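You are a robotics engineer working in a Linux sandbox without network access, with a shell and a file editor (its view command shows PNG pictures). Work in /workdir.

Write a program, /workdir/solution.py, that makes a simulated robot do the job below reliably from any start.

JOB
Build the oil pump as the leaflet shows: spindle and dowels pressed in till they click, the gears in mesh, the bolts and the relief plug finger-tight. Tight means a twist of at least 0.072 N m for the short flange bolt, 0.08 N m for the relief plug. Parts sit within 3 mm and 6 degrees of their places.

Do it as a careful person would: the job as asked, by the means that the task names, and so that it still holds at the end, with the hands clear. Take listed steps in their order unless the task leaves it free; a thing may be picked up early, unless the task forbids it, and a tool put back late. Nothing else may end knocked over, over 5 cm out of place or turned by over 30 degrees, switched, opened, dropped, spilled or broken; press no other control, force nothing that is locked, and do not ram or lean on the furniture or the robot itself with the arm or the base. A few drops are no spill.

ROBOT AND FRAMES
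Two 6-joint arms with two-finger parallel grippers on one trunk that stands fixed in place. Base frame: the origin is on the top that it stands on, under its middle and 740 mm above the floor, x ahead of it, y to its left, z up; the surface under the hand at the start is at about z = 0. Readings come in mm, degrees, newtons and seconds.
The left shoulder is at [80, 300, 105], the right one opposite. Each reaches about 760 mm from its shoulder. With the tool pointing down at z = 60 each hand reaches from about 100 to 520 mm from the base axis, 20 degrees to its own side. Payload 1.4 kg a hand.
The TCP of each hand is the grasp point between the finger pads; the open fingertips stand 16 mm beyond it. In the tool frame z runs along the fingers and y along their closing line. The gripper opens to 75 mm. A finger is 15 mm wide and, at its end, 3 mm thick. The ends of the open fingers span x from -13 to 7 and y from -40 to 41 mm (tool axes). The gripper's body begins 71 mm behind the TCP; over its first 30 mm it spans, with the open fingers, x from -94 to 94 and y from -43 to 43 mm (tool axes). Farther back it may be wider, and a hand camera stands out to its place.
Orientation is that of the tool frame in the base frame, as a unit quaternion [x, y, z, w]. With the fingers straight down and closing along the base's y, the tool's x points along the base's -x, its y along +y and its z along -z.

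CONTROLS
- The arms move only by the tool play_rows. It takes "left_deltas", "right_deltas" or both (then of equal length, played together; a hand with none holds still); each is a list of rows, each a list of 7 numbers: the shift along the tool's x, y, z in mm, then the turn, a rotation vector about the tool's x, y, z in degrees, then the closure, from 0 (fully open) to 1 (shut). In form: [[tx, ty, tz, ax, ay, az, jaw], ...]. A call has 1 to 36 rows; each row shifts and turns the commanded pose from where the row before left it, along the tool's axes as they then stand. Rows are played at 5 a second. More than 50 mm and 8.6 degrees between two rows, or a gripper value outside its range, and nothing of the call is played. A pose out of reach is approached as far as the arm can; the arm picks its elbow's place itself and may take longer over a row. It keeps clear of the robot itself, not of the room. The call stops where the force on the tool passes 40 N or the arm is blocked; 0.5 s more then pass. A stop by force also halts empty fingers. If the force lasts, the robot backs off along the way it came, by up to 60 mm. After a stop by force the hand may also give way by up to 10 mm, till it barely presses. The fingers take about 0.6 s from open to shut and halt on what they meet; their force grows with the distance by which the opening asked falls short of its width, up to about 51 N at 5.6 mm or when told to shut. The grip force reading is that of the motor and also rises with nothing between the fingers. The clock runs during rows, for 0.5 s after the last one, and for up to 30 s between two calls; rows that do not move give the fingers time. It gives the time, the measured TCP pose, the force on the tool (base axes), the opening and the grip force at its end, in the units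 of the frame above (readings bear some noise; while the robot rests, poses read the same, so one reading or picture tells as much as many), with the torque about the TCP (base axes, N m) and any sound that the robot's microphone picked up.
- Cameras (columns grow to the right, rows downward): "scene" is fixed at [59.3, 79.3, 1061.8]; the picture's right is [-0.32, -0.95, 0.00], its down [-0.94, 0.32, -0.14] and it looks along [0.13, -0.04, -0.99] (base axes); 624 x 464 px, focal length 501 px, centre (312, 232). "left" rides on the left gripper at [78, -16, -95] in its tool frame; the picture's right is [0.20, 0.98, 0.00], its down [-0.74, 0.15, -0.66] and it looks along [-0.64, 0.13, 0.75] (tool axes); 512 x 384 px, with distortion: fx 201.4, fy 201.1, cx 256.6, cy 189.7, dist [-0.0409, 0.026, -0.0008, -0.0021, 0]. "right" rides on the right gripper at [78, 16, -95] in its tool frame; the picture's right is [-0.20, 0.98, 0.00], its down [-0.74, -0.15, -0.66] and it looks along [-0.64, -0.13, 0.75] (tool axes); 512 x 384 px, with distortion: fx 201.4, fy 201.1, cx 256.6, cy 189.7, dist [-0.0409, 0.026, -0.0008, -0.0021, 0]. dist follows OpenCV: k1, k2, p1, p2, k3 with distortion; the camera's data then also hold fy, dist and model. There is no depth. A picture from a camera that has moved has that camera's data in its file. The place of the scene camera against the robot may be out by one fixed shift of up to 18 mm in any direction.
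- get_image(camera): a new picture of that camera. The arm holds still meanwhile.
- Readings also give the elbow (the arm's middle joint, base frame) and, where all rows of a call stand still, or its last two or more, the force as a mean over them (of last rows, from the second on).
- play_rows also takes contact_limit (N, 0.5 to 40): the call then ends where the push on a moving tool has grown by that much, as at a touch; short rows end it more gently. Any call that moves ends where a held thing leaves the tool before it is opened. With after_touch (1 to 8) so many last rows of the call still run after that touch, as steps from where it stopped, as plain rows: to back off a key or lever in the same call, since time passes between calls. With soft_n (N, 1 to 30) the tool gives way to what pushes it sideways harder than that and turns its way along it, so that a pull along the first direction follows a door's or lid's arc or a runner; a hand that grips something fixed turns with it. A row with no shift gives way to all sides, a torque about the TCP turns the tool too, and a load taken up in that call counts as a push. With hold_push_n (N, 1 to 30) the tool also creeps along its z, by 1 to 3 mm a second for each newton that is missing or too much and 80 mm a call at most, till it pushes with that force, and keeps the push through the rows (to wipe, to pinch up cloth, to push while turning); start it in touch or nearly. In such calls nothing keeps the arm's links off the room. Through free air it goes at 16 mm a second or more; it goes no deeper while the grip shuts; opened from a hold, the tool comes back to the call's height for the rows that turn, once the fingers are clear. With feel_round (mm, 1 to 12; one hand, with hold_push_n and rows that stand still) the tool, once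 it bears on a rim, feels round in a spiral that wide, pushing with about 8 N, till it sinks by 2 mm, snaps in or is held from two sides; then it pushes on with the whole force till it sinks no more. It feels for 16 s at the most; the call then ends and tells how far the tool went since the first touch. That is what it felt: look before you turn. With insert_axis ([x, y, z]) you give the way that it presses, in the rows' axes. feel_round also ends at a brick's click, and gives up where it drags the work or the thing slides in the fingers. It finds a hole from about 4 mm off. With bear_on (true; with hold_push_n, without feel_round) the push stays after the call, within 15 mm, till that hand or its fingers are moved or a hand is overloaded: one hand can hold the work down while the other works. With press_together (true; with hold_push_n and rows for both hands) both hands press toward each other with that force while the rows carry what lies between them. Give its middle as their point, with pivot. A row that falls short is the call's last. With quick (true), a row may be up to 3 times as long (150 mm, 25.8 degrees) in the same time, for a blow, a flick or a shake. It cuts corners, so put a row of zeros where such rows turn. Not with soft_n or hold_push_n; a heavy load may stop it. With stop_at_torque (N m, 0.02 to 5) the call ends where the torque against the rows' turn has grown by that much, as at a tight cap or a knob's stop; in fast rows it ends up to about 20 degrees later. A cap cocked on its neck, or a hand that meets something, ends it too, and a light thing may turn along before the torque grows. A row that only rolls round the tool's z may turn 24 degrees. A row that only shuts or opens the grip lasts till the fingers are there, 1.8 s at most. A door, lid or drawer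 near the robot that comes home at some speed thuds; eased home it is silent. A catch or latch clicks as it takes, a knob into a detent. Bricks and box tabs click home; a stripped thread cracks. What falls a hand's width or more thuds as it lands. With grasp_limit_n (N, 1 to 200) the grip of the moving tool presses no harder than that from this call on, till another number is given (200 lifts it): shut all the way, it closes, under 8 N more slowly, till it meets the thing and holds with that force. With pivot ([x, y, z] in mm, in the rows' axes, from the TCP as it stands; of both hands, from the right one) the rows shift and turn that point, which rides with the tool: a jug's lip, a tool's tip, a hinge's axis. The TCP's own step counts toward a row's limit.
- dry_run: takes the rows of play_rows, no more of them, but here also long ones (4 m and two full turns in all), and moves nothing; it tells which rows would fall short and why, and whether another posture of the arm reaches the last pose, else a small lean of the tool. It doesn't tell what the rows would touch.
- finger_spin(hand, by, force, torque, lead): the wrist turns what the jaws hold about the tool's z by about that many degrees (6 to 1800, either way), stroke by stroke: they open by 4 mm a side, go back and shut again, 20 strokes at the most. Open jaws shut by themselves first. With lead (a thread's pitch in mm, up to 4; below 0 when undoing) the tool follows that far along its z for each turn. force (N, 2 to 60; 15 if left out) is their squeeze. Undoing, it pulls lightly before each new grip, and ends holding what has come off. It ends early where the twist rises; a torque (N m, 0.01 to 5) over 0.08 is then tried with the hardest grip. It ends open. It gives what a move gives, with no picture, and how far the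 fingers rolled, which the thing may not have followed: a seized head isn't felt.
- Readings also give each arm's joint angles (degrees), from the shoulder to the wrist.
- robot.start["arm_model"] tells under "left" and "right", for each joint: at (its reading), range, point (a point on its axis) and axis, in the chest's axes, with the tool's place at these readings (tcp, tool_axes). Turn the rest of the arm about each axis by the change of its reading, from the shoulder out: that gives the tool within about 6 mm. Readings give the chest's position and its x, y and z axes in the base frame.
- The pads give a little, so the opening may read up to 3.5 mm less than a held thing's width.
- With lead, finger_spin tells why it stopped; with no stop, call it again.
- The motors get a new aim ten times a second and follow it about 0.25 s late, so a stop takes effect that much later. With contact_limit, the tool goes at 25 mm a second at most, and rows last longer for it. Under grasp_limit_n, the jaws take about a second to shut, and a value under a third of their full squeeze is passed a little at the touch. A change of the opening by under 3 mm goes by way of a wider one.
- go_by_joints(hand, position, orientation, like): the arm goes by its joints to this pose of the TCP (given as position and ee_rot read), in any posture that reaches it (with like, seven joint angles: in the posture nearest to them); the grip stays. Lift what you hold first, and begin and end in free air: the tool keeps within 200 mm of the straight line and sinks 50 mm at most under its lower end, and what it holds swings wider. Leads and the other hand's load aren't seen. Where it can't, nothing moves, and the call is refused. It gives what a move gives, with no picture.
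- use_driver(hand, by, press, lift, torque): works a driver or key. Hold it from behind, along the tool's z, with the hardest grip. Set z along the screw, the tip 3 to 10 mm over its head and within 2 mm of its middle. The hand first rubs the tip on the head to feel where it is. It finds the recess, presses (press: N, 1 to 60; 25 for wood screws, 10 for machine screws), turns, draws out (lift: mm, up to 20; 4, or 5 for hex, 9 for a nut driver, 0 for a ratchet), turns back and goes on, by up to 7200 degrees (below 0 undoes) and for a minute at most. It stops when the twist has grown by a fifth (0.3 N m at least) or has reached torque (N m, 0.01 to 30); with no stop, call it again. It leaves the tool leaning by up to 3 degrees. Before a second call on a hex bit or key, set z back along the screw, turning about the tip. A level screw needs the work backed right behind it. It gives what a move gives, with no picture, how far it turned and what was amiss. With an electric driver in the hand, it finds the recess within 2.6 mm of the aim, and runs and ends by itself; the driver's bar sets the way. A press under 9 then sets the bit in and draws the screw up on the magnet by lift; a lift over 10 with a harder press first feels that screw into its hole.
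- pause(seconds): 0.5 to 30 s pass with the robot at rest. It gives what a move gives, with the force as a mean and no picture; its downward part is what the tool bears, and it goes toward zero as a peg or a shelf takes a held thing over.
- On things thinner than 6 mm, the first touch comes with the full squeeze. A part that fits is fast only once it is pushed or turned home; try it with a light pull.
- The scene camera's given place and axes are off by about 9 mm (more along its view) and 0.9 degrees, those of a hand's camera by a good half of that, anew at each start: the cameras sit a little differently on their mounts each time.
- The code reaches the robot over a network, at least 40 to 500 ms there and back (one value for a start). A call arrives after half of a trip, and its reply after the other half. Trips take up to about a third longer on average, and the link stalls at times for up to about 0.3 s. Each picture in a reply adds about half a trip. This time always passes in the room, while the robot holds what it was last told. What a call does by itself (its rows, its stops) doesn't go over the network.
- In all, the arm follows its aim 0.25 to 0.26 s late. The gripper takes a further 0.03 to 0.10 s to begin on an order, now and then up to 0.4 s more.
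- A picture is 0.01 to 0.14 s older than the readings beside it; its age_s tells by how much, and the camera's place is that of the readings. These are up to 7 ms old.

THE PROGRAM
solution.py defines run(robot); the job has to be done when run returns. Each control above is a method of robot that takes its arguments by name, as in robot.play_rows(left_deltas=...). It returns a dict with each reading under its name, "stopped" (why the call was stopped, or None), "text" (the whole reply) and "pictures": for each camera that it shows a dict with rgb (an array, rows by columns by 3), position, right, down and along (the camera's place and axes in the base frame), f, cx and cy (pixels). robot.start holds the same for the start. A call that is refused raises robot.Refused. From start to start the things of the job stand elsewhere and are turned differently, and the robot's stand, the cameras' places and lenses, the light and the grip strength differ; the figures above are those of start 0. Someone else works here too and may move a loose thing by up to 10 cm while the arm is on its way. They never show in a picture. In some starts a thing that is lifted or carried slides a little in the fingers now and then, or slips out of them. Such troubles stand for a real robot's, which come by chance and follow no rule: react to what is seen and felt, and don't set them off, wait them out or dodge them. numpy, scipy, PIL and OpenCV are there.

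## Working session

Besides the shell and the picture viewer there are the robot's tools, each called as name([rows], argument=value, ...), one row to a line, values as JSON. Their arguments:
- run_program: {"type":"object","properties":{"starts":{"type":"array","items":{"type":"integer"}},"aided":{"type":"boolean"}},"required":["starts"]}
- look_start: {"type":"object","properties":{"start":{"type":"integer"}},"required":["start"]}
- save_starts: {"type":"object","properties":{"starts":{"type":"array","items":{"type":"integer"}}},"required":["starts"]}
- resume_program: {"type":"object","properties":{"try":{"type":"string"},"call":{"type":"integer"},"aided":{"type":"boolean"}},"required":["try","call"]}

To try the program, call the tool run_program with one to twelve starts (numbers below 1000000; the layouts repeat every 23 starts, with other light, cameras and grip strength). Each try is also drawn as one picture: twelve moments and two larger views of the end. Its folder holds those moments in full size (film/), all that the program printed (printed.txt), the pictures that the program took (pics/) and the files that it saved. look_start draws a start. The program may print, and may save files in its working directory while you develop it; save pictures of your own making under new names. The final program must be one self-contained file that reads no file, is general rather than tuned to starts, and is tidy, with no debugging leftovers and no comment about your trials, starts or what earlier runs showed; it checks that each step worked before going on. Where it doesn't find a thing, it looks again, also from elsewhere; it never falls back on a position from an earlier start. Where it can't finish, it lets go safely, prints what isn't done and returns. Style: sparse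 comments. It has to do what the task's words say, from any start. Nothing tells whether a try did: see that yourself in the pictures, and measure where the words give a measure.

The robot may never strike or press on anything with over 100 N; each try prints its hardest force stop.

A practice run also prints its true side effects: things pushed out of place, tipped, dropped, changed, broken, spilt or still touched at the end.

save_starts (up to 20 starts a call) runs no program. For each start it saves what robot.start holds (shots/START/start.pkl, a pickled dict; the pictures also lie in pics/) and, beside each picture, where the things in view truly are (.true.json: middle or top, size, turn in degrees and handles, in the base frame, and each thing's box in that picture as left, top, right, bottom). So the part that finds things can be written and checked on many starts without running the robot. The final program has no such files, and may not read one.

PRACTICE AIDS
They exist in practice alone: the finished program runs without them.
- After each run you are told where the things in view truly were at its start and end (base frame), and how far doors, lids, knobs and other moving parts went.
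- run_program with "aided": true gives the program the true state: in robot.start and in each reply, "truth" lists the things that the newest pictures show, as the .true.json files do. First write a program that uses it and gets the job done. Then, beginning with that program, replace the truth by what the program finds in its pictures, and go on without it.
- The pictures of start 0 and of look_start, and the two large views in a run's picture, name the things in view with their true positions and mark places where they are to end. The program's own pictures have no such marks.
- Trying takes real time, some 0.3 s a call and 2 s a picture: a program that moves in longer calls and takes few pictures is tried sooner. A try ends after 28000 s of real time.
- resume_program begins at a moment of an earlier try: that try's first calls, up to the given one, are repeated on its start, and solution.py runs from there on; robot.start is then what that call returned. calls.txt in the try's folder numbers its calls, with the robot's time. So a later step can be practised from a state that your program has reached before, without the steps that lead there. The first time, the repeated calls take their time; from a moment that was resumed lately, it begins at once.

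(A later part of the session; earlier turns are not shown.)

```bash
cd /workdir && cat src/e_calib.py src/f_arm.py src/g_parts.py
```

```text
# -------------------------------------------------------- self-calibration

LINK_MASSES = np.array([0, 1.4, 1.0, 0.45, 0.4, 0.75])
LINK_CENTRES = np.array([[0, 0, 0], [0, 0, 130], [-55, 0, 120], [-55, 0, 55], [0, 0, 0], [0, 0, 70.0]])

# Usual value and spread of each error of an arm: joint zeros, sag, play and two harmonics
# (degrees), then the shift and turn of the base and of the camera.
ERROR_MEAN, ERROR_SPREAD = np.array([
    [[0, 0, 0, -0.5, 0, 0], [0.8, 0.8, 1.0, 2.5, 2.0, 2.0]],
    [[0, 0.04, 0.05, 0.28, 0.25, 0], [0, 0.03, 0.06, 0.15, 0.3, 0]],
    [[0, 0, 0, 0.2, 0.15, 0], [0, 0, 0, 0.07, 0.12, 0]],
    [[0, 0, 0, 0, 0, 0], [0.3, 0.2, 0.2, 0.25, 0.25, 0.12]],
    [[0, 0, 0, 0, 0, 0], [0.3, 0.2, 0.2, 0.25, 0.3, 0.1]],
    [[0, 0, 0, 0, -0.7 * DEG, 0], [12, 8, 6, 0.5 * DEG, 0.5 * DEG, 0]],
    [[0, 0, 0, 0, 0, 0], [0.3, 0.3, 0.4, 0.12 * DEG, 0.1 * DEG, 0.15 * DEG]],
]).transpose(1, 0, 2).reshape(2, -1)


def joint_screws(frames):
    """For each joint, the move in the base frame that one radian of it gives."""
    axes = np.einsum("kij,kj->ki", frames[:6, :3, :3], JOINT_AXES)
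    return np.hstack([np.cross(frames[:6, :3, 3], axes), axes]).T


def joint_error_terms(side, joints):
    frames = link_frames(side, joints)
    centres = np.einsum("kij,kj->ki", frames[:6, :3, :3], LINK_CENTRES) + frames[:6, :3, 3]
    weights = -9.81e-3 * LINK_MASSES[:, None] * UP
    loads = np.cumsum(np.hstack([weights, np.cross(centres, weights)])[::-1], 0)[::-1]
    torque = (loads * joint_screws(frames).T).sum(1)
    terms = np.ones(6), torque, np.tanh(torque / 0.1), np.sin(joints), np.cos(joints)
    return np.hstack([np.diag(term) for term in terms]) * DEG


class ArmModel:
    """Where an arm truly is, given what its motors read."""

    def __init__(self, side):
        self.side, self.errors, self.mount = side, ERROR_MEAN.copy(), nominal_mount(side)

    def base(self):
        return frame(BASES[self.side]) @ twist(self.errors[30:36]) @ frame(-BASES[self.side])

    def true_joints(self, joints, terms=None):
        return joints + (joint_error_terms(self.side, joints) if terms is None else terms) @ self.errors[:30]

    def tool(self, posture):
        return self.base() @ forward(self.side, posture)

    def centres(self, posture, spheres):
        return apply(self.base(), sphere_centres(self.side, posture, spheres))

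    def camera(self, joints, terms=None):
        """The camera's pose, and how each error moves it."""
        terms = joint_error_terms(self.side, joints) if terms is None else terms
        frames = self.base() @ link_frames(self.side, self.true_joints(joints, terms))
        pose = frames[6] @ self.mount @ twist(self.errors[36:])
        return pose, np.hstack([joint_screws(frames) @ terms, carried(frame(BASES[self.side])), carried(pose)])

    def posture(self, pose, give=0.0, margin=0.0):
        """True joints for a tool pose, or None; to reach it, the tool may lean outwards by give degrees."""
        pose = inverse(self.base()) @ pose
        tip = apply(pose, TIP)
        axis = unit(np.cross(tip - BASES[self.side], UP))
        for tilt in (0, 0.5, 1, 1.5, 2, 2.5, 3, 4, 6, 9, 12, 16, 20, 25, 30):
            if tilt <= give:
                posture = solve_joints(self.side, frame(tip, rot(tilt * DEG * axis)) @ frame(-tip) @ pose)
                if posture is not None and joint_margin(posture - self.errors[:6] * DEG) > margin * DEG:
                    return posture
        return None

    def readings(self, posture):
        joints = posture - self.errors[:6] * DEG
        for _ in range(2):
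            joints = joints + posture - self.true_joints(joints)
        return joints


class Sighting:
    """A thing's pose as a hand camera saw it; the spot is shared until the thing is moved."""

    def __init__(self, view, spot, pose, information):
        self.side, self.joints, self.spot, self.pose = view.camera, view.joints, spot, pose
        self.terms = joint_error_terms(view.camera, view.joints)
        wobble = camera_spread(inverse(pose), 0.3, 0.08 * DEG)
        self.information = np.linalg.solve(np.eye(6) + information @ wobble, information)


class Spot:
    def __init__(self, pose):
        self.pose = pose


def adjust(models, sightings, rounds):
    """Finds the arms' errors and the things' places on the bench that explain all sightings."""
    spots = list({id(s.spot): s.spot for s in sightings}.values())
    n, planar = len(ERROR_MEAN), [0, 1, 5]
    first = {id(spot): 2 * n + 3 * k for k, spot in enumerate(spots)}
    misfits = []
    for tolerance in rounds:
        matrix = np.diag(np.r_[np.ones(2 * n), np.tile([1e-4, 1e-4, 1.0], len(spots))])
        pull = np.zeros(len(matrix))
        pull[:2 * n] = np.concatenate([(ERROR_MEAN - models[side].errors) / (ERROR_SPREAD + 1e-12) for side in SIDES])
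        misfits = []
        for s in sightings:
            camera, gains = models[s.side].camera(s.joints, s.terms)
            off = inverse(camera @ s.pose) @ s.spot.pose
            miss = np.r_[off[:3, 3], rot_log(off[:3, :3])]
            slide = carried(frame(rotation=s.spot.pose[:3, :3].T))[:, planar]
            slope = np.hstack([carried(inverse(s.spot.pose)) @ gains * ERROR_SPREAD, -slide])
            misfits.append(float(miss @ s.information @ miss))
            weighted = slope.T @ s.information / (1 + misfits[-1] / tolerance ** 2)
            at = np.r_[np.arange(n) + n * SIDES.index(s.side), np.arange(3) + first[id(s.spot)]]
            matrix[np.ix_(at, at)] += weighted @ slope
            pull[at] += weighted @ miss
        step = np.linalg.solve(matrix, pull)
        for k, side in enumerate(SIDES):
            models[side].errors = models[side].errors + step[k * n:(k + 1) * n] * ERROR_SPREAD
        for spot, (x, y, turn) in zip(spots, step[2 * n:].reshape(-1, 3)):
            spot.pose = frame(spot.pose[:3, 3] + [x, y, 0], rot_z(turn) @ spot.pose[:3, :3])
    return np.array(misfits)


# -------------------------------------------------------------------- arms

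class Trouble(Exception):
    """Something didn't go as meant."""


class Barred(Trouble):
    """An arm can't get to a pose."""


Load = collections.namedtuple("Load", "kind hold")  # hold: the part's pose in the tool's frame

DITHER = np.outer([0.6, -0.5, 0.4, -0.3, 0.2, -0.1, 0, 0], [1, 1, -1, 1, 1, 1]) * DEG
STIFFNESS = np.array([80, 83, 59, 11, 11, 11]) * 1e3


def between(a, b, step, turn=8.0):
    """Poses on the straight way from a to b, without a."""
    shift, swing = b[:3, 3] - a[:3, 3], rot_log(b[:3, :3] @ a[:3, :3].T)
    count = max(1, math.ceil(length(shift) / step), math.ceil(length(swing) / (turn * DEG)))
    return [frame(a[:3, 3] + s * shift, rot(s * swing) @ a[:3, :3]) for s in np.arange(1, count + 1) / count]


class Arm:
    """Moves one arm. Poses are true ones; commands are poses as the motors read them."""

    def __init__(self, rig, side):
        self.rig, self.side, self.model = rig, side, ArmModel(side)
        self.command, self.opening, self.load, self.barred = self.read_pose(), 75.0, None, []

    def is_barred(self, pose):
        return any(length((pose - other)[:3, 3]) < 10 and np.linalg.norm((pose - other)[:3, :3]) < 0.22 for other in self.barred)

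    def reading(self, name):
        return np.asarray(self.rig.readings[f"{self.side}_{name}"], float)

    def width(self):
        return float(self.reading("gripper_width"))

    def read_pose(self):
        return frame(self.reading("position"), Rotation.from_quat(self.reading("ee_rot")).as_matrix())

    def joints(self, command=None):
        joints = solve_joints(self.side, self.read_pose() if command is None else command)
        return joints_from_reading(self.side, self.reading("joint angles")) if joints is None else joints

    def posture(self, command=None):
        return self.model.true_joints(self.joints(command))

    def pose(self, command=None):
        return self.model.tool(self.posture(command))

    def aim(self, pose, force=0.0):
        """The command for a pose; with a force, the one that presses down so hard there."""
        posture = self.model.posture(shifted(pose, -force * UP), 30)
        if posture is None:
            raise Trouble(f"a pose is out of the {self.side} arm's reach")
        frames, push = link_frames(self.side, posture), -force / 2 * UP
        bend = joint_screws(frames).T @ np.r_[push, np.cross(apply(frames[6], TIP), push)] / STIFFNESS
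        return forward(self.side, np.clip(self.model.readings(posture) + bend, JOINT_LOW - DEG, JOINT_HIGH + DEG))

    def row(self, start, end):
        step = inverse(start) @ end
        return [*map(float, np.r_[step[:3, 3], rot_log(step[:3, :3]) / DEG]), 1 - self.opening / 75]

    def play(self, rows, **options):
        """Each row is a command, or an opening for the fingers. Tells whether no torque stop came."""
        deltas = []
        for row in rows:
            if np.ndim(row) == 0:
                row, self.opening = self.command, float(row)
            for command in between(self.command, row, 48, 25 if options.get("quick") else 8.5):
                deltas.append(self.row(self.command, command))
                self.command = command
        for k in range(0, len(deltas), 36):
            reply = self.rig.call("play_rows", **{f"{self.side}_deltas": deltas[k:k + 36]}, **options)
            stopped, short = reply["stopped"] or "", "out of reach" in reply["text"]
            lost = self.load is not None and ("left the tool" in stopped or self.width() < 3)
            if stopped or short or (lost and k + 36 < len(deltas)):
                self.command = self.read_pose()
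            if lost:
                self.rig.bench.lose(self.load.kind, self.pose()[:3, 3])
                self.load = None
                raise Trouble("it slipped from the fingers")
            if stopped and "torque grew" not in stopped:
                raise Trouble(stopped)
            if stopped or short:
                return not stopped
        return True

    def way_to(self, pose, step):
        return [self.aim(stop) for stop in between(self.pose(self.command), pose, step)]

    def line(self, pose, step=14.0, still=1):
        commands = self.way_to(pose, step)
        self.play(commands + commands[-1:] * still)

    def way_through(self, postures):
        stops, commands = [self.joints(self.command)] + [self.model.readings(posture) for posture in postures], []
        for a, b in zip(stops, stops[1:]):
            for count in itertools.count(1):
                poses = forward(self.side, np.linspace(a, b, count + 1))
                cosines = (np.einsum("kij,kij->k", poses[1:, :3, :3], poses[:-1, :3, :3]) - 1) / 2
                if length(np.diff(poses[:, :3, 3], axis=0)).max() < 42 and cosines.min() > math.cos(8.4 * DEG):
                    break
            commands += list(poses[1:])
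        return commands + commands[-1:] * 2

    def clear_of_itself(self, commands):
        stops = [self.command] + commands[::-1 - len(commands) // 36][::-1]
        reply = self.rig.call("dry_run", **{f"{self.side}_deltas": [self.row(a, b) for a, b in zip(stops, stops[1:])]})
        return "would meet" not in reply["text"]

    def anchor(self, share):
        """Takes a share of the arm's miss for a standing error, which later moves then make up for."""
        joints = self.joints(self.command)
        self.command = forward(self.side, joints + share * (self.joints() - joints))

    def settle(self, pose, tolerance=1.2):
        """Goes to a pose and shakes off the joints' friction there."""
        for slack in (0, 0.2, 0.4, 0.7, 4):
            commands = self.way_to(pose, 14)
            self.play(commands + list(forward(self.side, self.joints(commands[-1]) + DITHER)))
            miss = length((apply(self.pose(), TIP) - apply(pose, TIP)) * [1, 1, 0.6])
            if miss < tolerance + slack:
                return
            self.anchor(1 if miss > 4 else 0.4)
        raise Trouble(f"the {self.side} hand doesn't get to its place")

    def let_go(self, opening):
        self.play([self.read_pose()] * 2)
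        self.load = None
        self.play([opening])


# ------------------------------------------------------------------ things

MAT, STEEL, BLACK, GOLD, BLUE, COPPER, FLANK, MIRROR = range(8)


def circle(radius):
    angles = np.arange(0, 360, 20) * DEG
    return radius * np.column_stack([np.cos(angles), np.sin(angles)])


def hexagon(flats):
    angles = np.arange(30, 360, 60) * DEG
    return flats / math.sqrt(3) * np.column_stack([np.cos(angles), np.sin(angles)])


def gear_outline():
    half = np.array([[11.0, -2.0, 0], [15.3, -2.5, 0], [19.2, -0.7, 0]])
    tooth = np.vstack([half, half[::-1] * [1, -1, 1]])
    return np.vstack([tooth @ rot_z(k * TOOTH).T for k in range(9)])[:, :2]


def oblong(half_x, half_y):
    return box_corners((-half_x, -half_y), (half_x, half_y))


def leaflet_edges():
    edges = Edges([(x, 0, 0) for x in range(-200, 201, 16)], [(0, -1, 0)] * 26, SOLID)
    for s, z in itertools.product((-1, 1), np.repeat([12, 39, 66, 99], 3)):
        edges += Edges([(s * 210, 0.463 * z, z)], [(s, 0, 0)], BRIGHT, [(0, 0.42, 0.907)])
    return edges


def holes(places, z, radius):
    return functools.reduce(Edges.__add__, [ring(x, y, z, radius, DARK) for x, y in places])


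class Kind:
    """A sort of thing: slices from its foot up, each with two heights, an outline and materials."""

    def __init__(self, name, slices, count=1, period=None, tilts=(0,), edges=None):
        self.name, self.slices, self.count, self.period, self.tilts, self.edges = name, slices, count, period, tilts, edges
        self.height = slices[-1][1]
        self.materials = {material for piece in slices for material in piece[3:]}
        self.hulls = [np.vstack([np.column_stack([outline, np.full(len(outline), z)]) for z in (low, high)])
                      for low, high, outline, *_ in slices]
        self.corners = np.vstack(self.hulls)
        self.box = box_corners(self.corners.min(0), self.corners.max(0))
        self.radius = length(self.corners - self.height / 2 * UP).max()

    def middle(self, pose):
        return apply(pose, self.height / 2 * UP)

    def resting(self, place, yaw=0.0, tilt=0.0):
        """The pose with the middle over a place and the lowest point level with it."""
        pose = frame(rotation=rot_z(yaw) @ rot([0, tilt, 0])) @ frame(-self.height / 2 * UP)
        return shifted(pose, place - apply(pose, self.corners)[:, 2].min() * UP)

    def slabs(self, pose):
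        slabs = []
        for hull in self.hulls:
            middle, half = hull.mean(0), np.ptp(hull, axis=0) / 2
            radius = length((hull - middle)[:, :2]).max()
            sizes = (*half, 5) if len(hull) == 8 else (radius, radius, half[2], radius)
            slabs.append((inverse(pose @ frame(middle)), sizes))
        return slabs

    def draw(self, labels, pixels, eye_height):
        ends = np.cumsum([2 * len(outline) for _, _, outline, _, _ in self.slices])[:-1]
        pieces = zip(self.slices, np.split(np.rint(np.clip(pixels, -3000, 3000) * 8).astype(np.int32), ends))
        for (low, high, _, side, face), rims in sorted(pieces, key=lambda piece: -abs(piece[0][0] + piece[0][1] - 2 * eye_height)):
            under, over = np.split(rims, 2)
            if side == FLANK:
                for share in np.linspace(0, 1, 9):
                    cv2.fillPoly(labels, [(under + share * (over - under)).astype(np.int32)], side, shift=3)
            else:
                cv2.fillConvexPoly(labels, cv2.convexHull(rims), side, shift=3)
            if not low < eye_height < high:
                cv2.fillPoly(labels, [over if eye_height > high else under], face, shift=3)

    def silhouette(self, view, pose):
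        """Those rims of the slices that bound the part's picture; the pose leads into the camera's frame."""
        points, normals = [], []
        for rim in (half for hull in self.hulls for half in np.split(hull, 2)):
            for a, b in zip(rim, np.roll(rim, -1, 0)):
                count = math.ceil(length(b - a) / 1.3)
                points += [a + (b - a) * (k + 0.5) / count for k in range(count)]
                normals += [unit(np.cross(b - a, UP))] * count
        rims, drawn = Edges(points, normals, ANY), np.zeros(np.multiply(view.size[::-1], 4), np.uint8)
        self.draw(drawn, 4 * view.pixels(apply(pose, self.corners)), inverse(pose)[2, 3])
        pixels, outwards = rims.in_picture(view, pose)
        return rims[sample(drawn, 4 * (pixels + np.array([0.45, 1.2, 2.2])[:, None, None] * outwards)).max(0) == 0]


TOOTH, FLAT = 40 * DEG, 60 * DEG
BOLT_HOLES, DOWEL_HOLES = [(-39, -20), (39, 20), (-39, 20), (39, -20)], [(-44.5, 0), (44.5, 0)]
IDLER_AXIS, DRIVE_AXIS, TOWER_AXIS = (-16, 0), (16, 0), (78, 0)

DOWEL = Kind("dowel", [(0, 1.2, circle(3.8), GOLD, GOLD), (1.2, 21.8, circle(5), GOLD, GOLD),
                       (21.8, 23, circle(3.8), GOLD, GOLD)], 2, tilts=(0, 90))
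SPINDLE = Kind("spindle", [(0, 1.2, circle(4.6), MIRROR, MIRROR), (1.2, 38.3, circle(6), MIRROR, STEEL),
                           (38.3, 40, circle(4.4), STEEL, STEEL)], tilts=(0, 90))
IDLER = Kind("idler gear", [(0, 19.9, gear_outline(), FLANK, STEEL), (19.9, 20, circle(6.2), FLANK, FLANK)],
             period=TOOTH, tilts=(0, 90))
DRIVE = Kind("drive gear", [(0, 10.3, circle(6), FLANK, STEEL), (10.3, 30.3, gear_outline(), FLANK, STEEL),
                            (30.3, 55.8, circle(6), MIRROR, STEEL), (55.8, 56.5, circle(5), STEEL, STEEL)],
             period=TOOTH, tilts=(0, 52, 90, 116))
BOLT = Kind("bolt", [(0, 25, circle(4), BLACK, BLACK), (25, 27, circle(8.5), BLACK, BLACK),
                     (27, 36, hexagon(13), BLACK, BLACK)], 4, FLAT, (0, 80, 180))
PLUNGER = Kind("plunger", [(0, 17.3, circle(8), GOLD, GOLD), (17.3, 18, circle(7), GOLD, GOLD)], tilts=(0, 90))
PLUG = Kind("relief plug", [(0, 15, circle(6), BLUE, BLUE), (15, 23, circle(8), MIRROR, STEEL),
                            (23, 24.5, circle(12), COPPER, COPPER), (24.5, 36.5, hexagon(19), STEEL, STEEL)],
            period=FLAT, tilts=(0, 76, 180))
SMALL = DOWEL, SPINDLE, IDLER, DRIVE, BOLT, PLUNGER, PLUG

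POCKETS = ring(*IDLER_AXIS, 34, 19.65, ANY, 2.5) + ring(*DRIVE_AXIS, 34, 19.65, ANY, 2.5)
TOWER_BORE = holes([TOWER_AXIS], 49.2, 8.5)
BODY = Kind("pump body", [(0, 34, oblong(54, 29)), (0, 30, oblong(12, 14) + (66, 0)), (0, 49.5, circle(15) + TOWER_AXIS)],
            edges=rounded_rim(54, 29, 34, 9, SOLID) + holes(BOLT_HOLES, 34, 4.15) + holes(DOWEL_HOLES, 34, 5.15)
            + POCKETS[POCKETS.points[:, 0] * np.repeat([-1, 1], len(POCKETS.points) // 2) > 2] + TOWER_BORE)
COVER = Kind("cover", [(0, 15, oblong(54, 29))], period=2 * math.pi,
             edges=rounded_rim(54, 29, 9.4, 9.4, SOLID) + holes(BOLT_HOLES, 14.4, 4.55) + holes(DOWEL_HOLES, 9.6, 5.2)
             + ring(*IDLER_AXIS, 14.5, 6.2, BRASS) + holes([DRIVE_AXIS], 15.4, 9.9))
BOLT_RACK = Kind("bolt holder", [(0, 22, oblong(72, 42))],
                 edges=rounded_rim(72, 42, 22, 5.5, BRIGHT) + holes([(48, 0)], 22, 8.45)
                 + holes([(-46, 23), (0, 23), (-46, -23), (0, -23)], 22, 4.35))
PARTS_RACK = Kind("parts holder", [(0, 14, oblong(70, 46))],
                  edges=rounded_rim(70, 46, 14, 5.5, BRIGHT) + holes([(46, -25)], 14, 8.4)
                  + holes([(-46, 23), (46, 23)], 14, 6.35) + holes([(-46, -25), (0, -25)], 14, 5.35))
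LARGE = BODY, COVER, BOLT_RACK, PARTS_RACK

POLE = Kind("pole", [(0, 50, circle(51)), (50, 115, circle(47)), (115, 250, circle(29)), (250, 700, circle(29))],
            edges=ring(0, 0, 0, 48.5, SOLID, 3))
PLATE = Kind("base plate", [(0, 3, oblong(38, 102))], edges=rounded_rim(36, 100, 2, 6, SOLID))


def evidence(cues):
    """For each material, from -1 to 1, how much more a pixel looks like it than like the mat."""
    dark, solid, yellow = np.moveaxis(cues, -1, 0)
    mat = ((solid < 0.25) & (dark < 0.55) & (abs(yellow) < 0.08)).astype(np.float32)
    dark = dark - cv2.GaussianBlur(mat * dark, (0, 0), 7) / (cv2.GaussianBlur(mat, (0, 0), 7) + 0.02)
    tinted = 4 * np.maximum(abs(yellow) - 0.08, 0)
    black = (dark + 0.5 * np.minimum(solid, 1)) / 0.9 - tinted
    steel = np.minimum(solid / 0.95, 1) - 1.5 * np.maximum(dark - 0.3, 0) - np.maximum(solid - 1.15, 0) - tinted
    amounts = [0 * dark + 0.5, steel, black, yellow / 0.46, -yellow / 0.34, solid / 1.6 - tinted / 2, black, steel]
    return 2 * np.clip(amounts, 0, 1) - 1


class Patch:
    """The piece of a picture round a place, enlarged, to compare drawn parts with."""

    def __init__(self, view, place, radius, cell=0.3):
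        self.view = view
        pixels = view.project(place + radius * np.vstack([np.eye(3), -np.eye(3), box_corners([-0.6] * 3, [0.6] * 3)]))
        self.low = np.clip(pixels.min(0), 0, np.subtract(view.size, 4)).astype(int)
        high = np.clip(pixels.max(0), self.low + 4, view.size).astype(int)
        cut = np.s_[self.low[1]:high[1], self.low[0]:high[0]]
        self.zoom = int(np.clip(round(length(place - view.pose[:3, 3]) / view.focal[0] / cell), 2, 4))
        gains = evidence(view.cues[cut])
        telling = (view.plain[cut] > 0) | (gains[STEEL:FLANK].max(0) < -0.2) | (gains[[GOLD, BLUE]].max(0) > -0.2)
        self.free = cv2.resize(telling.astype(np.uint8), None, fx=self.zoom, fy=self.zoom, interpolation=cv2.INTER_NEAREST)
        self.gains = [cv2.resize(cv2.GaussianBlur(gain * telling, (0, 0), 0.6), None, fx=self.zoom, fy=self.zoom) for gain in gains]

    def compare(self, kind, pose):
        """The evidence for a part in this pose and the most that there could be, in pixels."""
        pixels = (self.view.project(apply(pose, kind.corners)) - self.low + 0.5) * self.zoom - 0.5
        low, high = (np.clip(bound, 0, self.free.shape[::-1]).astype(int) for bound in (pixels.min(0), pixels.max(0) + 2))
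        if (high <= low).any():
            return np.zeros(2)
        cut = np.s_[low[1]:high[1], low[0]:high[0]]
        labels = np.zeros((high - low)[::-1], np.uint8)
        kind.draw(labels, pixels - low, (self.view.pose[:3, 3] - pose[:3, 3]) @ pose[:3, 2])
        labels *= self.free[cut]
        total = np.zeros(2)
        for material in kind.materials:
            inside = labels == material
            weight = {FLANK: 0.3, MIRROR: 1 - abs(pose[2, 2])}.get(material, 1.0)
            total += weight * np.array([self.gains[material][cut][inside].sum(), np.count_nonzero(inside)])
        return total / self.zoom ** 2


def fit_part(kind, patches, posed, starts, steps, doubt=None, effort=150):
    """Tunes the numbers that posed turns into a pose; gives them, the evidence and its most."""
    def totals(numbers):
        return sum((patch.compare(kind, posed(numbers)) for patch in patches), np.zeros(2))

    def cost(numbers):
        return (doubt(numbers) if doubt else 0) - totals(numbers)[0]

    numbers = min(np.array(starts, float), key=cost)
    for size in (1.0, -0.3):
        simplex = numbers + size * np.vstack([np.zeros(len(steps)), np.diag(steps)])
        options = dict(initial_simplex=simplex, maxfev=effort // 2, xatol=0.02, fatol=0.2)
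        numbers = optimize.minimize(cost, numbers, method="Nelder-Mead", options=options).x
    return numbers, *totals(numbers)


def resting_pose(kind, tilt, numbers):
    return kind.resting(np.array([numbers[0], numbers[1], 0]), numbers[2] / 12, tilt)
```

```bash
cd /workdir && cat src/h_bench.py src/i_rig.py
```

```text
# ------------------------------------------------------- what is on the bench

class Thing:
    """Its spot is replaced whenever it may have moved."""

    def __init__(self, kind, pose):
        self.kind, self.spot = kind, Spot(pose)

    @property
    def pose(self):
        return self.spot.pose

    def middle(self):
        return self.kind.middle(self.pose)

    def tilt(self):
        return math.acos(np.clip(self.pose[2, 2], -1, 1))


def shade(view, mask, points, grow=2):
    points = apply(inverse(view.pose), points)
    points = points[points[:, 2] > 0.42 * length(points[:, :2])]
    if len(points) > 2:
        paint(mask, view.pixels(points), 0, grow)


def matlike(cues):
    dark, solid, yellow = np.moveaxis(cues, -1, 0)
    return 1 - np.clip(np.maximum(np.maximum(solid, dark - 0.15 + solid / 2) / 0.85, abs(yellow) / 0.35), 0, 1)


def stroke(angle, half):
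    end = np.rint(half * np.array([math.cos(angle), math.sin(angle)])).astype(int)
    return cv2.line(np.zeros((2 * half + 1,) * 2, np.uint8), half - end, half + end, 1)


def find_walls(view):
    """The mat's far edges as outward normals and offsets: the bench's back may rise there."""
    mat = (matlike(cv2.blur(view.cues, (5, 5))) > 0.6).astype(np.uint8)
    count, labels, stats, _ = cv2.connectedComponentsWithStats(cv2.morphologyEx(mat, cv2.MORPH_OPEN, np.ones((5, 5))))
    large = [k for k in range(1, count) if stats[k, cv2.CC_STAT_AREA] > 400]
    if not large:
        return []
    pixels = cv2.approxPolyDP(cv2.convexHull(np.argwhere(np.isin(labels, large))[:, ::-1]), 3, True)[:, 0].astype(float)
    corners, walls = view.on_plane(pixels, 0)[:, :2], []
    for k in range(len(corners)):
        normal = unit((corners[k] - corners[k - 1])[::-1] * [1, -1])
        normal *= np.sign(normal @ (corners[k] - corners.mean(0)))
        if normal[0] > 0.5 and length(corners[k] - corners[k - 1]) > 500 and view.sees((pixels[k] + pixels[k - 1]) / 2):
            walls.append((normal, max(normal @ corners[k] + 30, 620)))
    return walls


def best_match(views, edges, poses, gap):
    """The pose at which edges agree best with many pictures, comparing so far to each side of them."""
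    scores, usual = np.zeros(len(poses)), edges.moved(poses[len(poses) // 2])
    sides = np.array([[apply(pose, edges.points + s * edges.normals) for pose in poses] for s in (-gap, gap)])
    for view in views:
        inner, outer = view.project(sides)
        agree = np.clip(edge_contrast(sample(view.cues, inner), sample(view.cues, outer), edges.kinds), 0, 1)
        facing = ((view.pose[:3, 3] - usual.points) * usual.normals).sum(1) > 20
        scores += ((agree - 0.2) * view.sees(inner) * (facing | (edges.points[:, 2] > 0))).sum(1)
    return poses[scores.argmax()]


def fit_upright(views, edges, pose, span, turn):
    shifts, turns = np.linspace(-span, span, 17), np.unique(np.linspace(-turn, turn, 5))
    return best_match(views, edges, [pose @ frame((x, y, 0), rot_z(yaw)) for x in shifts for y in shifts for yaw in turns], span / 9)


class Bench:
    """Where things are, as far as the pictures have shown it."""

    LOW, HIGH, CELL = np.array([-60.0, -720.0]), np.array([720.0, 720.0]), 2.5
    BALL = unit(np.vstack([np.eye(3), -np.eye(3), box_corners([-1] * 3, [1] * 3)])) * 1.15
    SHEET = np.array([(x, y, z) for x in range(-215, 216, 43) for z in range(0, 271, 30) for y in (0.463 * z - 5, 193 - 0.26 * z)])

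    def __init__(self, models):
        self.models, self.sightings, self.things, self.fitted = models, [], [], []
        self.fixtures = [Thing(POLE, frame())] + [Thing(PLATE, frame(base)) for base in BASES.values()]
        self.leaflet, self.walls, self.mat, self.last_seen = None, [], None, {}

    def all(self, kind):
        return [thing for thing in self.things if thing.kind is kind]

    def body(self):
        return self.all(BODY)[0]

    def missing(self, kind):
        return kind.count - len(self.all(kind)) - sum(other is kind for other, _ in self.fitted)

    def seat_of(self, kind):
        return next((seat for other, seat in self.fitted if other is kind), None)

    def lose(self, kind, place):
        self.last_seen[kind] = place

    def forget(self, thing):
        self.things.remove(thing)
        self.lose(thing.kind, thing.middle())

    def put(self, kind, pose):
        tilt = min(np.multiply(kind.tilts, DEG), key=lambda each: abs(math.cos(each) - pose[2, 2]))
        yaw = math.atan2(pose[1, 2], pose[0, 2]) if tilt else heading(pose)
        self.things.append(Thing(kind, kind.resting(kind.middle(pose) * [1, 1, 0], yaw, tilt)))

    def contents(self, without=None):
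        items = [(thing.kind, thing.pose) for thing in self.things + self.fixtures if thing is not without]
        return items + [(kind, body.pose @ seat) for kind, seat in self.fitted for body in self.all(BODY)]

    def slabs(self, without=None):
        return [slab for kind, pose in self.contents(without) for slab in kind.slabs(pose)]

    def space_at(self, points, without=None):
        gaps = [slab_distance(points, self.slabs(without)), [self.on_mat(point) for point in points]]
        return np.min(gaps + ([] if self.leaflet is None else [leaflet_distance(points, self.leaflet)]), 0)

    def edges(self, kind):
        if kind is not BODY:
            return kind.edges
        lid = self.seat_of(COVER)
        edges = BODY.edges if lid is None else COVER.edges.moved(lid) + TOWER_BORE
        for part, seat in self.fitted:
            if part in (BOLT, PLUG) or lid is None and part is not SPINDLE:
                edges = edges[length((edges.points - seat[:3, 3])[:, :2]) > part.box[:, 0].max() + 1]
        return edges

    def share_seen(self, view, thing, border=3):
        return view.sees(view.project(apply(thing.pose, self.edges(thing.kind).points)), border).mean()

    def prepare(self, view, without=None):
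        """Gives a hand's picture its true pose and marks where it shows more than mat."""
        model = self.models[view.camera]
        view.pose = model.camera(view.joints)[0]
        view.free = np.ones_like(view.free)
        hide_gripper(view, model.mount)
        for hull in view.load.kind.hulls if view.load else ():
            paint(view.free, view.pixels(apply(inverse(model.mount) @ view.load.hold, hull)), 0, 4)
        view.plain = view.free.copy()
        hulls = [apply(pose, hull) for kind, pose in self.contents(without) for hull in kind.hulls]
        for side, joints in view.arms.items():
            spheres = arm_spheres(side, 40)
            spheres = spheres[(spheres[:, 4] > 15) & (spheres[:, 0] < (3 if side == view.camera else 7))]
            centres = self.models[side].centres(self.models[side].true_joints(joints), spheres)
            hulls += [centre + radius * self.BALL for centre, radius in zip(centres, spheres[:, 4])]
        if self.leaflet is not None:
            hulls.append(apply(self.leaflet, self.SHEET))
        for hull in hulls:
            shade(view, view.plain, hull)

    def sight(self, view, thing, doubt, span):
        """A sighting of a large thing near where it is thought to be, or None."""
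        edges, pose = self.edges(thing.kind), inverse(view.pose) @ thing.pose
        if self.share_seen(view, thing) < 0.12 + doubt / 30 or length(pose[:3, 3]) > 480:
            return None
        bare = np.ones_like(view.free)
        for part, seat in self.fitted if thing.kind is BODY else ():
            for hull in (apply(seat, hull) for hull in part.hulls):
                if hull[:, 2].max() > 52:
                    paint(bare, view.pixels(apply(pose, np.maximum(hull, (-np.inf, -np.inf, 44)))), 0, 2)
        edges = edges[sample(bare, edges.in_picture(view, pose)[0][None])[0] > 0]
        pixels, normals = edges.in_picture(view, pose)
        spread = camera_spread(inverse(pose), doubt, doubt * DEG / 3)
        shift, _ = best_shift(view, pixels, normals, edges.kinds, span, 2)
        start = move_for_shift(view, pose, edges.points, shift, spread)
        move, information, found = fit_edges([(view, pose, edges)], spread, (7, 5, 4, 3, 2, 1.5), start)
        if found < (0.55 if thing.kind in (BODY, COVER) else 0.9):
            return None
        return Sighting(view, thing.spot, pose @ twist(move), information)

    def locate(self, view, thing):
        """Corrects a thing's place from a close picture. Gives its pose as that picture has it, or None."""
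        if thing.kind in SMALL:
            return self.locate_small(view, thing)
        trial = Thing(thing.kind, thing.pose)
        sighting = self.sight(view, trial, 3, 8)
        if sighting is None:
            trial.spot.pose, score = search(view, self.edges(thing.kind), thing.pose[:2, 3] - 125, thing.pose[:2, 3] + 125)
            sighting = self.sight(view, trial, 3, 8) if score > 0.5 else None
        if sighting is None:
            return None
        self.sightings.append(sighting)
        self.calibrate((30, 6, 4, 4))
        if sighting not in self.sightings:
            return None
        thing.spot, top = trial.spot, self.edges(thing.kind).points.mean(0)
        seen = self.models[view.camera].camera(view.joints)[0] @ sighting.pose
        return shifted(thing.pose, apply(seen, top) - apply(thing.pose, top))

    def locate_small(self, view, thing):
        kind, tilt, pose = thing.kind, thing.tilt(), thing.pose
        self.prepare(view, thing)
        yaw = math.atan2(-pose[0, 1], pose[1, 1])
        turns = np.arange(-2, 3) * kind.period / 5 if kind.period and not 0.1 < tilt < 3 else [0]
        starts = [(*(thing.middle()[:2] + shift), 12 * (yaw + turn)) for turn in turns for shift in itertools.product((0, -2.5, 2.5), repeat=2)]
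        posed = functools.partial(resting_pose, kind, tilt)
        numbers, score, most = fit_part(kind, [Patch(view, thing.middle(), kind.radius + 22)], posed, starts, [1.5, 1.5, 1.5])
        if score < 0.25 * most + 3:
            return None
        thing.spot = Spot(posed(numbers))
        return thing.pose

    def measure_load(self, view):
        """The load as it truly sits in the fingers."""
        (kind, hold), model, view = view.load, self.models[view.camera], copy.copy(view)
        view.free = np.ones_like(view.free)
        hide_gripper(view, model.mount, 2)
        tip, fits = inverse(model.mount) @ frame(TIP), []
        spread = np.diag(np.square([0.3, 0.25, 0.3, 0.5 * DEG, 2.5 * DEG, (3 if kind.period == TOOTH else 0.5) * DEG]))
        spread[:3, :3] += np.outer(*[(1.2, 0, 1.2)] * 2)
        for slide, lean in itertools.product((0, -1.5, 1.5, 3), (0, -7, 7)):
            start, part = np.array([slide, 0, slide, 0, lean * DEG, 0]), frame(-TIP) @ hold
            edges = Edges(kind.edges.points, kind.edges.normals, ANY) if kind is COVER else kind.silhouette(view, tip @ twist(start) @ part)
            move, _, found = fit_edges([(view, tip, edges.moved(part))], spread, (3, 2, 1.5, 1.5), start)
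            fits.append((found - 0.02 * length(move[:3]) - 0.4 * abs(move[4]), frame(TIP) @ twist(move) @ part))
        found, seen = max(fits, key=lambda fit: fit[0])
        return Load(kind, seen if found > 0.4 else hold)

    def read_idler(self, view):
        """Notes how the fitted idler's teeth stand. Tells whether they were seen."""
        seat, angles = self.seat_of(IDLER), np.arange(0, 360, 4) * DEG
        points = seat[:3, 3] + np.array([rot_z(angle) @ (radius, 0, IDLER.height) for radius in (14, 15, 16, 17) for angle in angles])
        pixels = view.project(apply(self.body().pose, points))
        seen = view.sees(pixels)
        if seen.mean() < 0.4:
            return False
        light = -sample(view.cues, pixels[None])[0, seen, 0]
        wave = np.mean((light - light.mean()) * np.exp(9j * np.tile(angles, 4)[seen])) / (light.std() + 0.02)
        if abs(wave) > 0.25:
            seat[:3, :3] = rot_z(np.angle(wave) / 9)
        return abs(wave) > 0.25

    def shows_fitted(self, view, kind):
        if self.locate(view, self.body()) is None:
            return False
        if kind is PLUNGER:
            stuck = self.body().pose @ frame((*TOWER_AXIS, 42))
            return Patch(view, PLUNGER.middle(stuck), 30).compare(PLUNGER, stuck)[0] <= 0
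        return kind is COVER or self.read_idler(view)

    def calibrate(self, rounds=(6, 4, 4)):
        if self.sightings:
            misfits = adjust(self.models, self.sightings, rounds)
            self.sightings = [s for s, misfit in zip(self.sightings, misfits) if misfit < 40]

    def find_large(self, kind, views):
        best, score = None, 0.74
        for view in sorted(views, key=lambda view: abs(view.pose[1, 3])):
            if score < 0.88:
                middle = view.on_plane(view.centre - (0, 60), 0)[:2]
                best, score = max((best, score), search(view, self.edges(kind), middle - 240, middle + 240), key=lambda hit: hit[1])
        return best

    def find_leaflet(self, view):
        pose, score = search(view, leaflet_edges(), (300, -500), (750, 500), 4.0, np.arange(-160, -19, 1.5) * DEG)
        if score > 0.62:
            self.leaflet = pose

    def take_in(self, views):
        """Finds the large things in the first pictures and calibrates the arms on them."""
        for doubt, span, rounds in ((8, 40, (1000, 100, 20, 6, 4, 4)), (5, 20, (20, 6, 4, 4)), (3, 8, (6, 4, 4))):
            for view in views:
                self.prepare(view)
            for kind in LARGE:
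                if self.missing(kind) and (pose := self.find_large(kind, views)) is not None:
                    self.things.append(Thing(kind, pose))
            large = [thing for thing in self.things if thing.kind in LARGE]
            for thing in large if self.sightings else ():
                thing.spot.pose = best_match(views, thing.kind.edges, [thing.pose, thing.pose @ HALF_TURN], 1.8)
            self.sightings = [s for view in views for thing in large if (s := self.sight(view, thing, doubt, span))]
            self.calibrate(rounds)
            self.things = [thing for thing in self.things if any(s.spot is thing.spot for s in self.sightings)]
        for fixture in self.fixtures:
            fixture.spot.pose = fit_upright(views, fixture.kind.edges, fixture.pose, 20, 0)
        if self.leaflet is not None:
            for span, turn in ((96, 4 * DEG), (32, 2 * DEG), (12, 1 * DEG)):
                self.leaflet = fit_upright(views, leaflet_edges(), self.leaflet, span, turn)

    def unexplained(self, views):
        """Places on the mat where all pictures show something small that isn't known."""
        grid, images, peaks = ground_grid(self.LOW, self.HIGH, self.CELL), [], []
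        for view in views:
            mat = matlike(view.cues)
            telling = (view.plain > 0) | (mat > 0.6)
            images.append(np.dstack([telling * (1 - mat), telling]).astype(np.float32))
        for height in (5, 19, 37):
            total = np.zeros(grid.shape[:2] + (2,), np.float32)
            for view, image in zip(views, images):
                points = apply(inverse(view.pose), grid + height * UP)
                weight = (points[..., 2] > 0.45 * length(points)) * (length(points) < 620) * (400 / length(points)) ** 2
                total += cv2.remap(image, view.pixels(points).astype(np.float32), None, cv2.INTER_LINEAR) * weight[..., None]
            share = total[..., 0] / (total[..., 1] + 0.1)
            if self.mat is None:
                bare = cv2.erode(((share < 0.3) & (total[..., 1] > 0.3)).astype(np.uint8), np.ones((9, 9)))
                self.mat = cv2.convexHull(grid[bare > 0, :2].astype(np.float32))
            long = np.max([cv2.morphologyEx(share, cv2.MORPH_OPEN, stroke(k * 15 * DEG, 14)) for k in range(12)], 0)
            peaks.append(cv2.GaussianBlur(share - long, (0, 0), 0.8))
        peak = np.max(peaks, 0)
        labels, count = ndimage.label((peak > 0.3) & (peak > 0.7 * cv2.dilate(peak, np.ones((7, 7)))))
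        places = [grid[labels == k].mean(0) for k in 1 + np.argsort(ndimage.minimum(-peak, labels, range(1, count + 1)))]
        return [place for place in places if place[0] > -15 and self.on_mat(place) > 0 and slab_distance(place + 2 * UP, self.slabs()) > 3]

    def on_mat(self, place):
        return cv2.pointPolygonTest(self.mat, (float(place[0]), float(place[1])), True)

    def patches(self, views, place, radius, count=4):
        place = place + 15 * UP
        clear = [view for view in views if view.sees(view.project(place)) and length(view.pose[:3, 3] - place) < 620]
        around = place + 14 * self.BALL

        def worth(view):
            return sample(view.plain, view.project(around)[None]).mean() ** 2 / length(view.pose[:3, 3] - place)
        return [Patch(view, place, radius, 0.3 if len(views) == 1 else 0.5) for view in sorted(clear, key=worth)[-count:]]

    def identify(self, views, place, kinds=SMALL):
        """The small part that explains the pictures round a place best, after its quality."""
        patches, tries = self.patches(views, place, 58), []
        for kind in kinds:
            for tilt in np.multiply(kind.tilts, DEG):
                yaws = np.arange(12) * 30 * DEG if 0 < tilt < 3 else np.arange(4) * kind.period / 4 if kind.period else [0]
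                starts = [(*place[:2], 12 * yaw) for yaw in yaws]
                posed = functools.partial(resting_pose, kind, tilt)
                tries.append((*fit_part(kind, patches, posed, starts, [3, 3, 3], effort=20), kind, posed))
        fits = [(*fit_part(kind, patches, posed, [numbers], [3, 3, 3], effort=100), kind, posed)
                for numbers, _, _, kind, posed in sorted(tries, key=lambda fit: fit[1])[-5:]]
        numbers, score, most, kind, posed = max(fits, key=lambda fit: fit[1])
        return score / (most + 15) * (length(numbers[:2] - place[:2]) < 22), Thing(kind, posed(numbers))

    def find_small(self, views):
        for view in views:
            self.prepare(view)
        found = []
        for place in self.unexplained(views):
            if all(quality < 0.3 or length((thing.middle() - place)[:2]) > 12 for quality, thing in found):
                found.append(self.identify(views, place))
        for quality, thing in sorted(found, key=lambda hit: -hit[0]):
            if quality > 0.3 and self.missing(thing.kind) and slab_distance(thing.middle() * [1, 1, 0] + 2 * UP, self.slabs()) > 3:
                self.things.append(thing)

    def find_again(self, kind, views):
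        if kind in SMALL:
            self.find_small(views)
        elif (pose := self.find_large(kind, views)) is not None:
            self.things.append(Thing(kind, best_match(views, self.edges(kind), [pose, pose @ HALF_TURN], 1.8)))

    def sight_small(self, views):
        """Adds the small parts to what the arms are calibrated on."""
        for thing, view in itertools.product([thing for thing in self.things if thing.kind in SMALL], views):
            corners = view.project(apply(thing.pose, thing.kind.corners))
            if not view.sees(corners, 8).all() or length(view.pose[:3, 3] - thing.middle()) > 450:
                continue
            self.prepare(view, thing)
            if sample(view.plain, corners[None]).min() == 0:
                continue
            ray = thing.middle() - view.pose[:3, 3]
            across = np.linalg.svd(ray[None])[2][1:]
            numbers, score, most = fit_part(thing.kind, [Patch(view, thing.middle(), thing.kind.radius + 20)],
                                            lambda shift: shifted(thing.pose, shift @ across), [(0, 0)], [1.5, 1.5], effort=60)
            if score > 0.5 * most:
                slope = np.hstack([across @ thing.pose[:3, :3], np.cross(thing.kind.height / 2 * UP, across @ thing.pose[:3, :3])])
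                pose = inverse(view.pose) @ shifted(thing.pose, numbers @ across)
                self.sightings.append(Sighting(view, thing.spot, pose, slope.T @ slope * (view.focal[0] / 0.3 / length(ray)) ** 2))
        self.calibrate()


# ------------------------------------------------------ moving and looking

FLOOR, CARRY = 57.0, 76.0  # no loose part is taller than the first; hands and loads travel above the second
STATIONS = np.array([[46, -31, 107, 79, 12, -108], [7, 7, 95, 82, 42, -104], [27, -8, 104, 83, -27, 56],
                     [-12, -7, 111, 72, -47, 81], [-29, -20, 123, 53, -28, 111], [-7, 5, 96, 77, -30, 104],
                     [49, 2, 98, 79, -35, 114], [94, -43, 127, 78, -20, 111]]) * DEG
PARKED = np.array([72, -22, 112, 84, 0, 108]) * DEG
MIRRORED = {"left": np.ones(6), "right": np.array([-1, 1, 1, 1, -1, -1.0])}


class Rig:
    """Both arms, and the bench as they have seen it."""

    def __init__(self, robot):
        self.robot, self.readings, self.snaps, self.last_view = robot, robot.start, 0, {}
        self.arms = [Arm(self, side) for side in SIDES]
        self.bench = Bench({arm.side: arm.model for arm in self.arms})
        self.random = np.random.default_rng(0)

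    def call(self, name, **arguments):
        try:
            reply = getattr(self.robot, name)(**arguments)
        except self.robot.Refused as refusal:
            reply = {"stopped": f"refused: {refusal}", "text": ""}
        self.readings = {**self.readings, **reply}
        self.snaps += any(line.startswith("heard") and ("snap" in line or "click" in line) for line in reply["text"].splitlines())
        return reply

    def other(self, arm):
        return self.arms[arm is self.arms[0]]

    def room(self, arm, opening=None, without=None, floor=FLOOR):
        """The obstacles as they are now; with an opening, as the bare hand will find them down at its work."""
        other, load = self.other(arm), []
        posture, spheres = PARKED * MIRRORED[other.side], arm_spheres(other.side, 75)
        if opening is None:
            posture, opening = other.posture(), max(arm.opening, arm.width())
            load = [(*corner, 2) for corner in apply(arm.load.hold, arm.load.kind.box)] if arm.load else []
        else:
            floor = -10.0
        spheres = spheres[spheres[:, 4] > 4]
        return Room(arm.model, arm_spheres(arm.side, opening, load), (other.model.centres(posture, spheres), spheres[:, 4]),
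                    self.bench.slabs(without), self.bench.leaflet, self.bench.walls, floor)

    def travel(self, arm, posture, floor=FLOOR):
        for margin in (15, 18, 10, 5):
            route = self.room(arm, floor=floor).route(arm.posture(arm.command), posture, margin, self.random)
            if route and arm.clear_of_itself(commands := arm.way_through(route[1:])):
                arm.play(commands)
                if length(arm.read_pose()[:3, 3] - arm.command[:3, 3]) > 8:
                    arm.anchor(1)
                if length(arm.pose()[:3, 3] - arm.model.tool(posture)[:3, 3]) < 16:
                    return
            elif arm.load is None and arm.opening < arm.width() - 3:
                arm.play([arm.opening])
        raise Barred(f"there is no free way for the {arm.side} arm")

    def park(self, arm):
        if abs(arm.posture() - PARKED * MIRRORED[arm.side]).max() > 8 * DEG:
            self.travel(arm, PARKED * MIRRORED[arm.side])

    def hover(self, arm, pose):
        """Takes the hand to carrying height behind a pose, with the other arm out of its way."""
        posture = arm.model.posture(raised(pose, arm.load), 30, 1)
        self.park(self.other(arm))
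        if posture is not None:
            with contextlib.suppress(Barred):
                self.travel(arm, posture)
                if arm.clear_of_itself(arm.way_to(pose, 30)):
                    return
        arm.barred.append(pose)
        raise Barred(f"the {arm.side} hand has to come another way")

    def rise(self, arm, straight=14):
        pose = arm.pose()
        if raised(pose, arm.load)[2, 3] > pose[2, 3] + 8:
            stops = between(pose, shifted(pose, straight * UP), 7)
            stops += between(stops[-1], raised(stops[-1], arm.load), 20)
            arm.play([arm.aim(stop) for stop in [pose] + stops + stops[-1:]])

    def look(self, arm):
        view = View(arm.side, self.call("get_image", camera=arm.side)["pictures"][arm.side], arm.width())
        view.arms, view.load = {each.side: each.joints() for each in self.arms}, arm.load
        if view.joints is None:
            view.joints = arm.joints()
        self.bench.prepare(view)
        self.last_view[arm.side] = view
        return view

    def survey(self, arm, scatter=0.0):
        views = []
        for k, station in enumerate(STATIONS * MIRRORED[arm.side]):
            station = np.clip(station + scatter * self.random.normal(size=6), JOINT_LOW + 4 * DEG, JOINT_HIGH - 4 * DEG)
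            arm.opening = 10.5 if k % 4 else 75.0
            if self.room(arm, floor=80).clearance(station) > 8:
                with contextlib.suppress(Trouble):
                    self.travel(arm, arm.model.true_joints(station), 80)
                    views.append(self.look(arm))
        self.park(arm)
        return views

    def get_bearings(self):
        scene, views = View("scene", self.robot.start["pictures"]["scene"]), []
        self.bench.find_leaflet(scene)
        self.bench.walls = find_walls(scene)
        for scatter in (0, 6 * DEG, 10 * DEG):
            for arm in self.arms:
                views += self.survey(arm, scatter)
            own = {arm: [view for view in views if view.camera == arm.side] for arm in self.arms}
            if min(map(len, own.values())) >= 4:
                for arm in self.arms:
                    arm.model.mount = find_mount(own[arm])
                self.bench.take_in(views)
                if self.bench.all(BODY):
                    self.bench.find_small(views)
                    self.bench.sight_small(views)
                    return
        raise Trouble("the pump body isn't to be seen")

    def view_of(self, place, bearing):
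        """A close picture of a place, looking about along a bearing from the nearer arm's line to it."""
        arm = min(self.arms, key=lambda each: length(place - BASES[each.side]))
        arm.opening, outwards = 75.0, math.atan2(*(place - BASES[arm.side])[1::-1])
        self.park(self.other(arm))
        for back, turn in itertools.product((55, 120, 200), (0, 20, -20, 40, -40, 70, -70)):
            yaw = outwards + bearing + turn * DEG
            posture = arm.model.posture(hand_down(place * [1, 1, 0] + rot_z(yaw) @ [-back, 0, 125], yaw), 16, 2)
            if posture is not None and self.room(arm).clearance(posture) > 16:
                with contextlib.suppress(Trouble):
                    self.travel(arm, posture)
                    return [self.look(arm)]
        return []

    def pictures_for(self, kind):
        """Ever wider sets of new pictures in which a missing thing may show."""
        if kind in self.bench.last_seen:
            place = self.bench.last_seen.pop(kind)
            yield [view for bearing in (-85, 0, 85) for view in self.view_of(place, bearing * DEG)]
            yield [view for arm in self.arms for view in self.park(self.other(arm)) or self.survey(arm, 2 * DEG)]
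        for side in (1, -1):
            places = [np.array([x, side * y, 0.0]) for x in (120, 260, 400) for y in (60, 210, 360, 510)]
            bearings = self.random.uniform(-100, 100, len(places)) * DEG
            yield [view for place, bearing in zip(places, bearings) if self.bench.on_mat(place) > 0
                   for view in self.view_of(place, bearing)]

    def find(self, kind):
        for views in () if self.bench.all(kind) else self.pictures_for(kind):
            self.bench.find_again(kind, views)
            if self.bench.all(kind):
                break
        if not self.bench.all(kind):
            raise Trouble(f"the {kind.name} isn't to be seen")
        return self.bench.all(kind)


def backed(pose, height):
    """A pose drawn back along the fingers till it is so much higher."""
    return shifted(pose, height * pose[:3, 2] / min(pose[2, 2], -0.5))


def raised(pose, load):
    points = np.vstack([[TIP], apply(load.hold, load.kind.corners)]) if load else [TIP]
    return backed(pose, CARRY - apply(pose, points)[:, 2].min())
```

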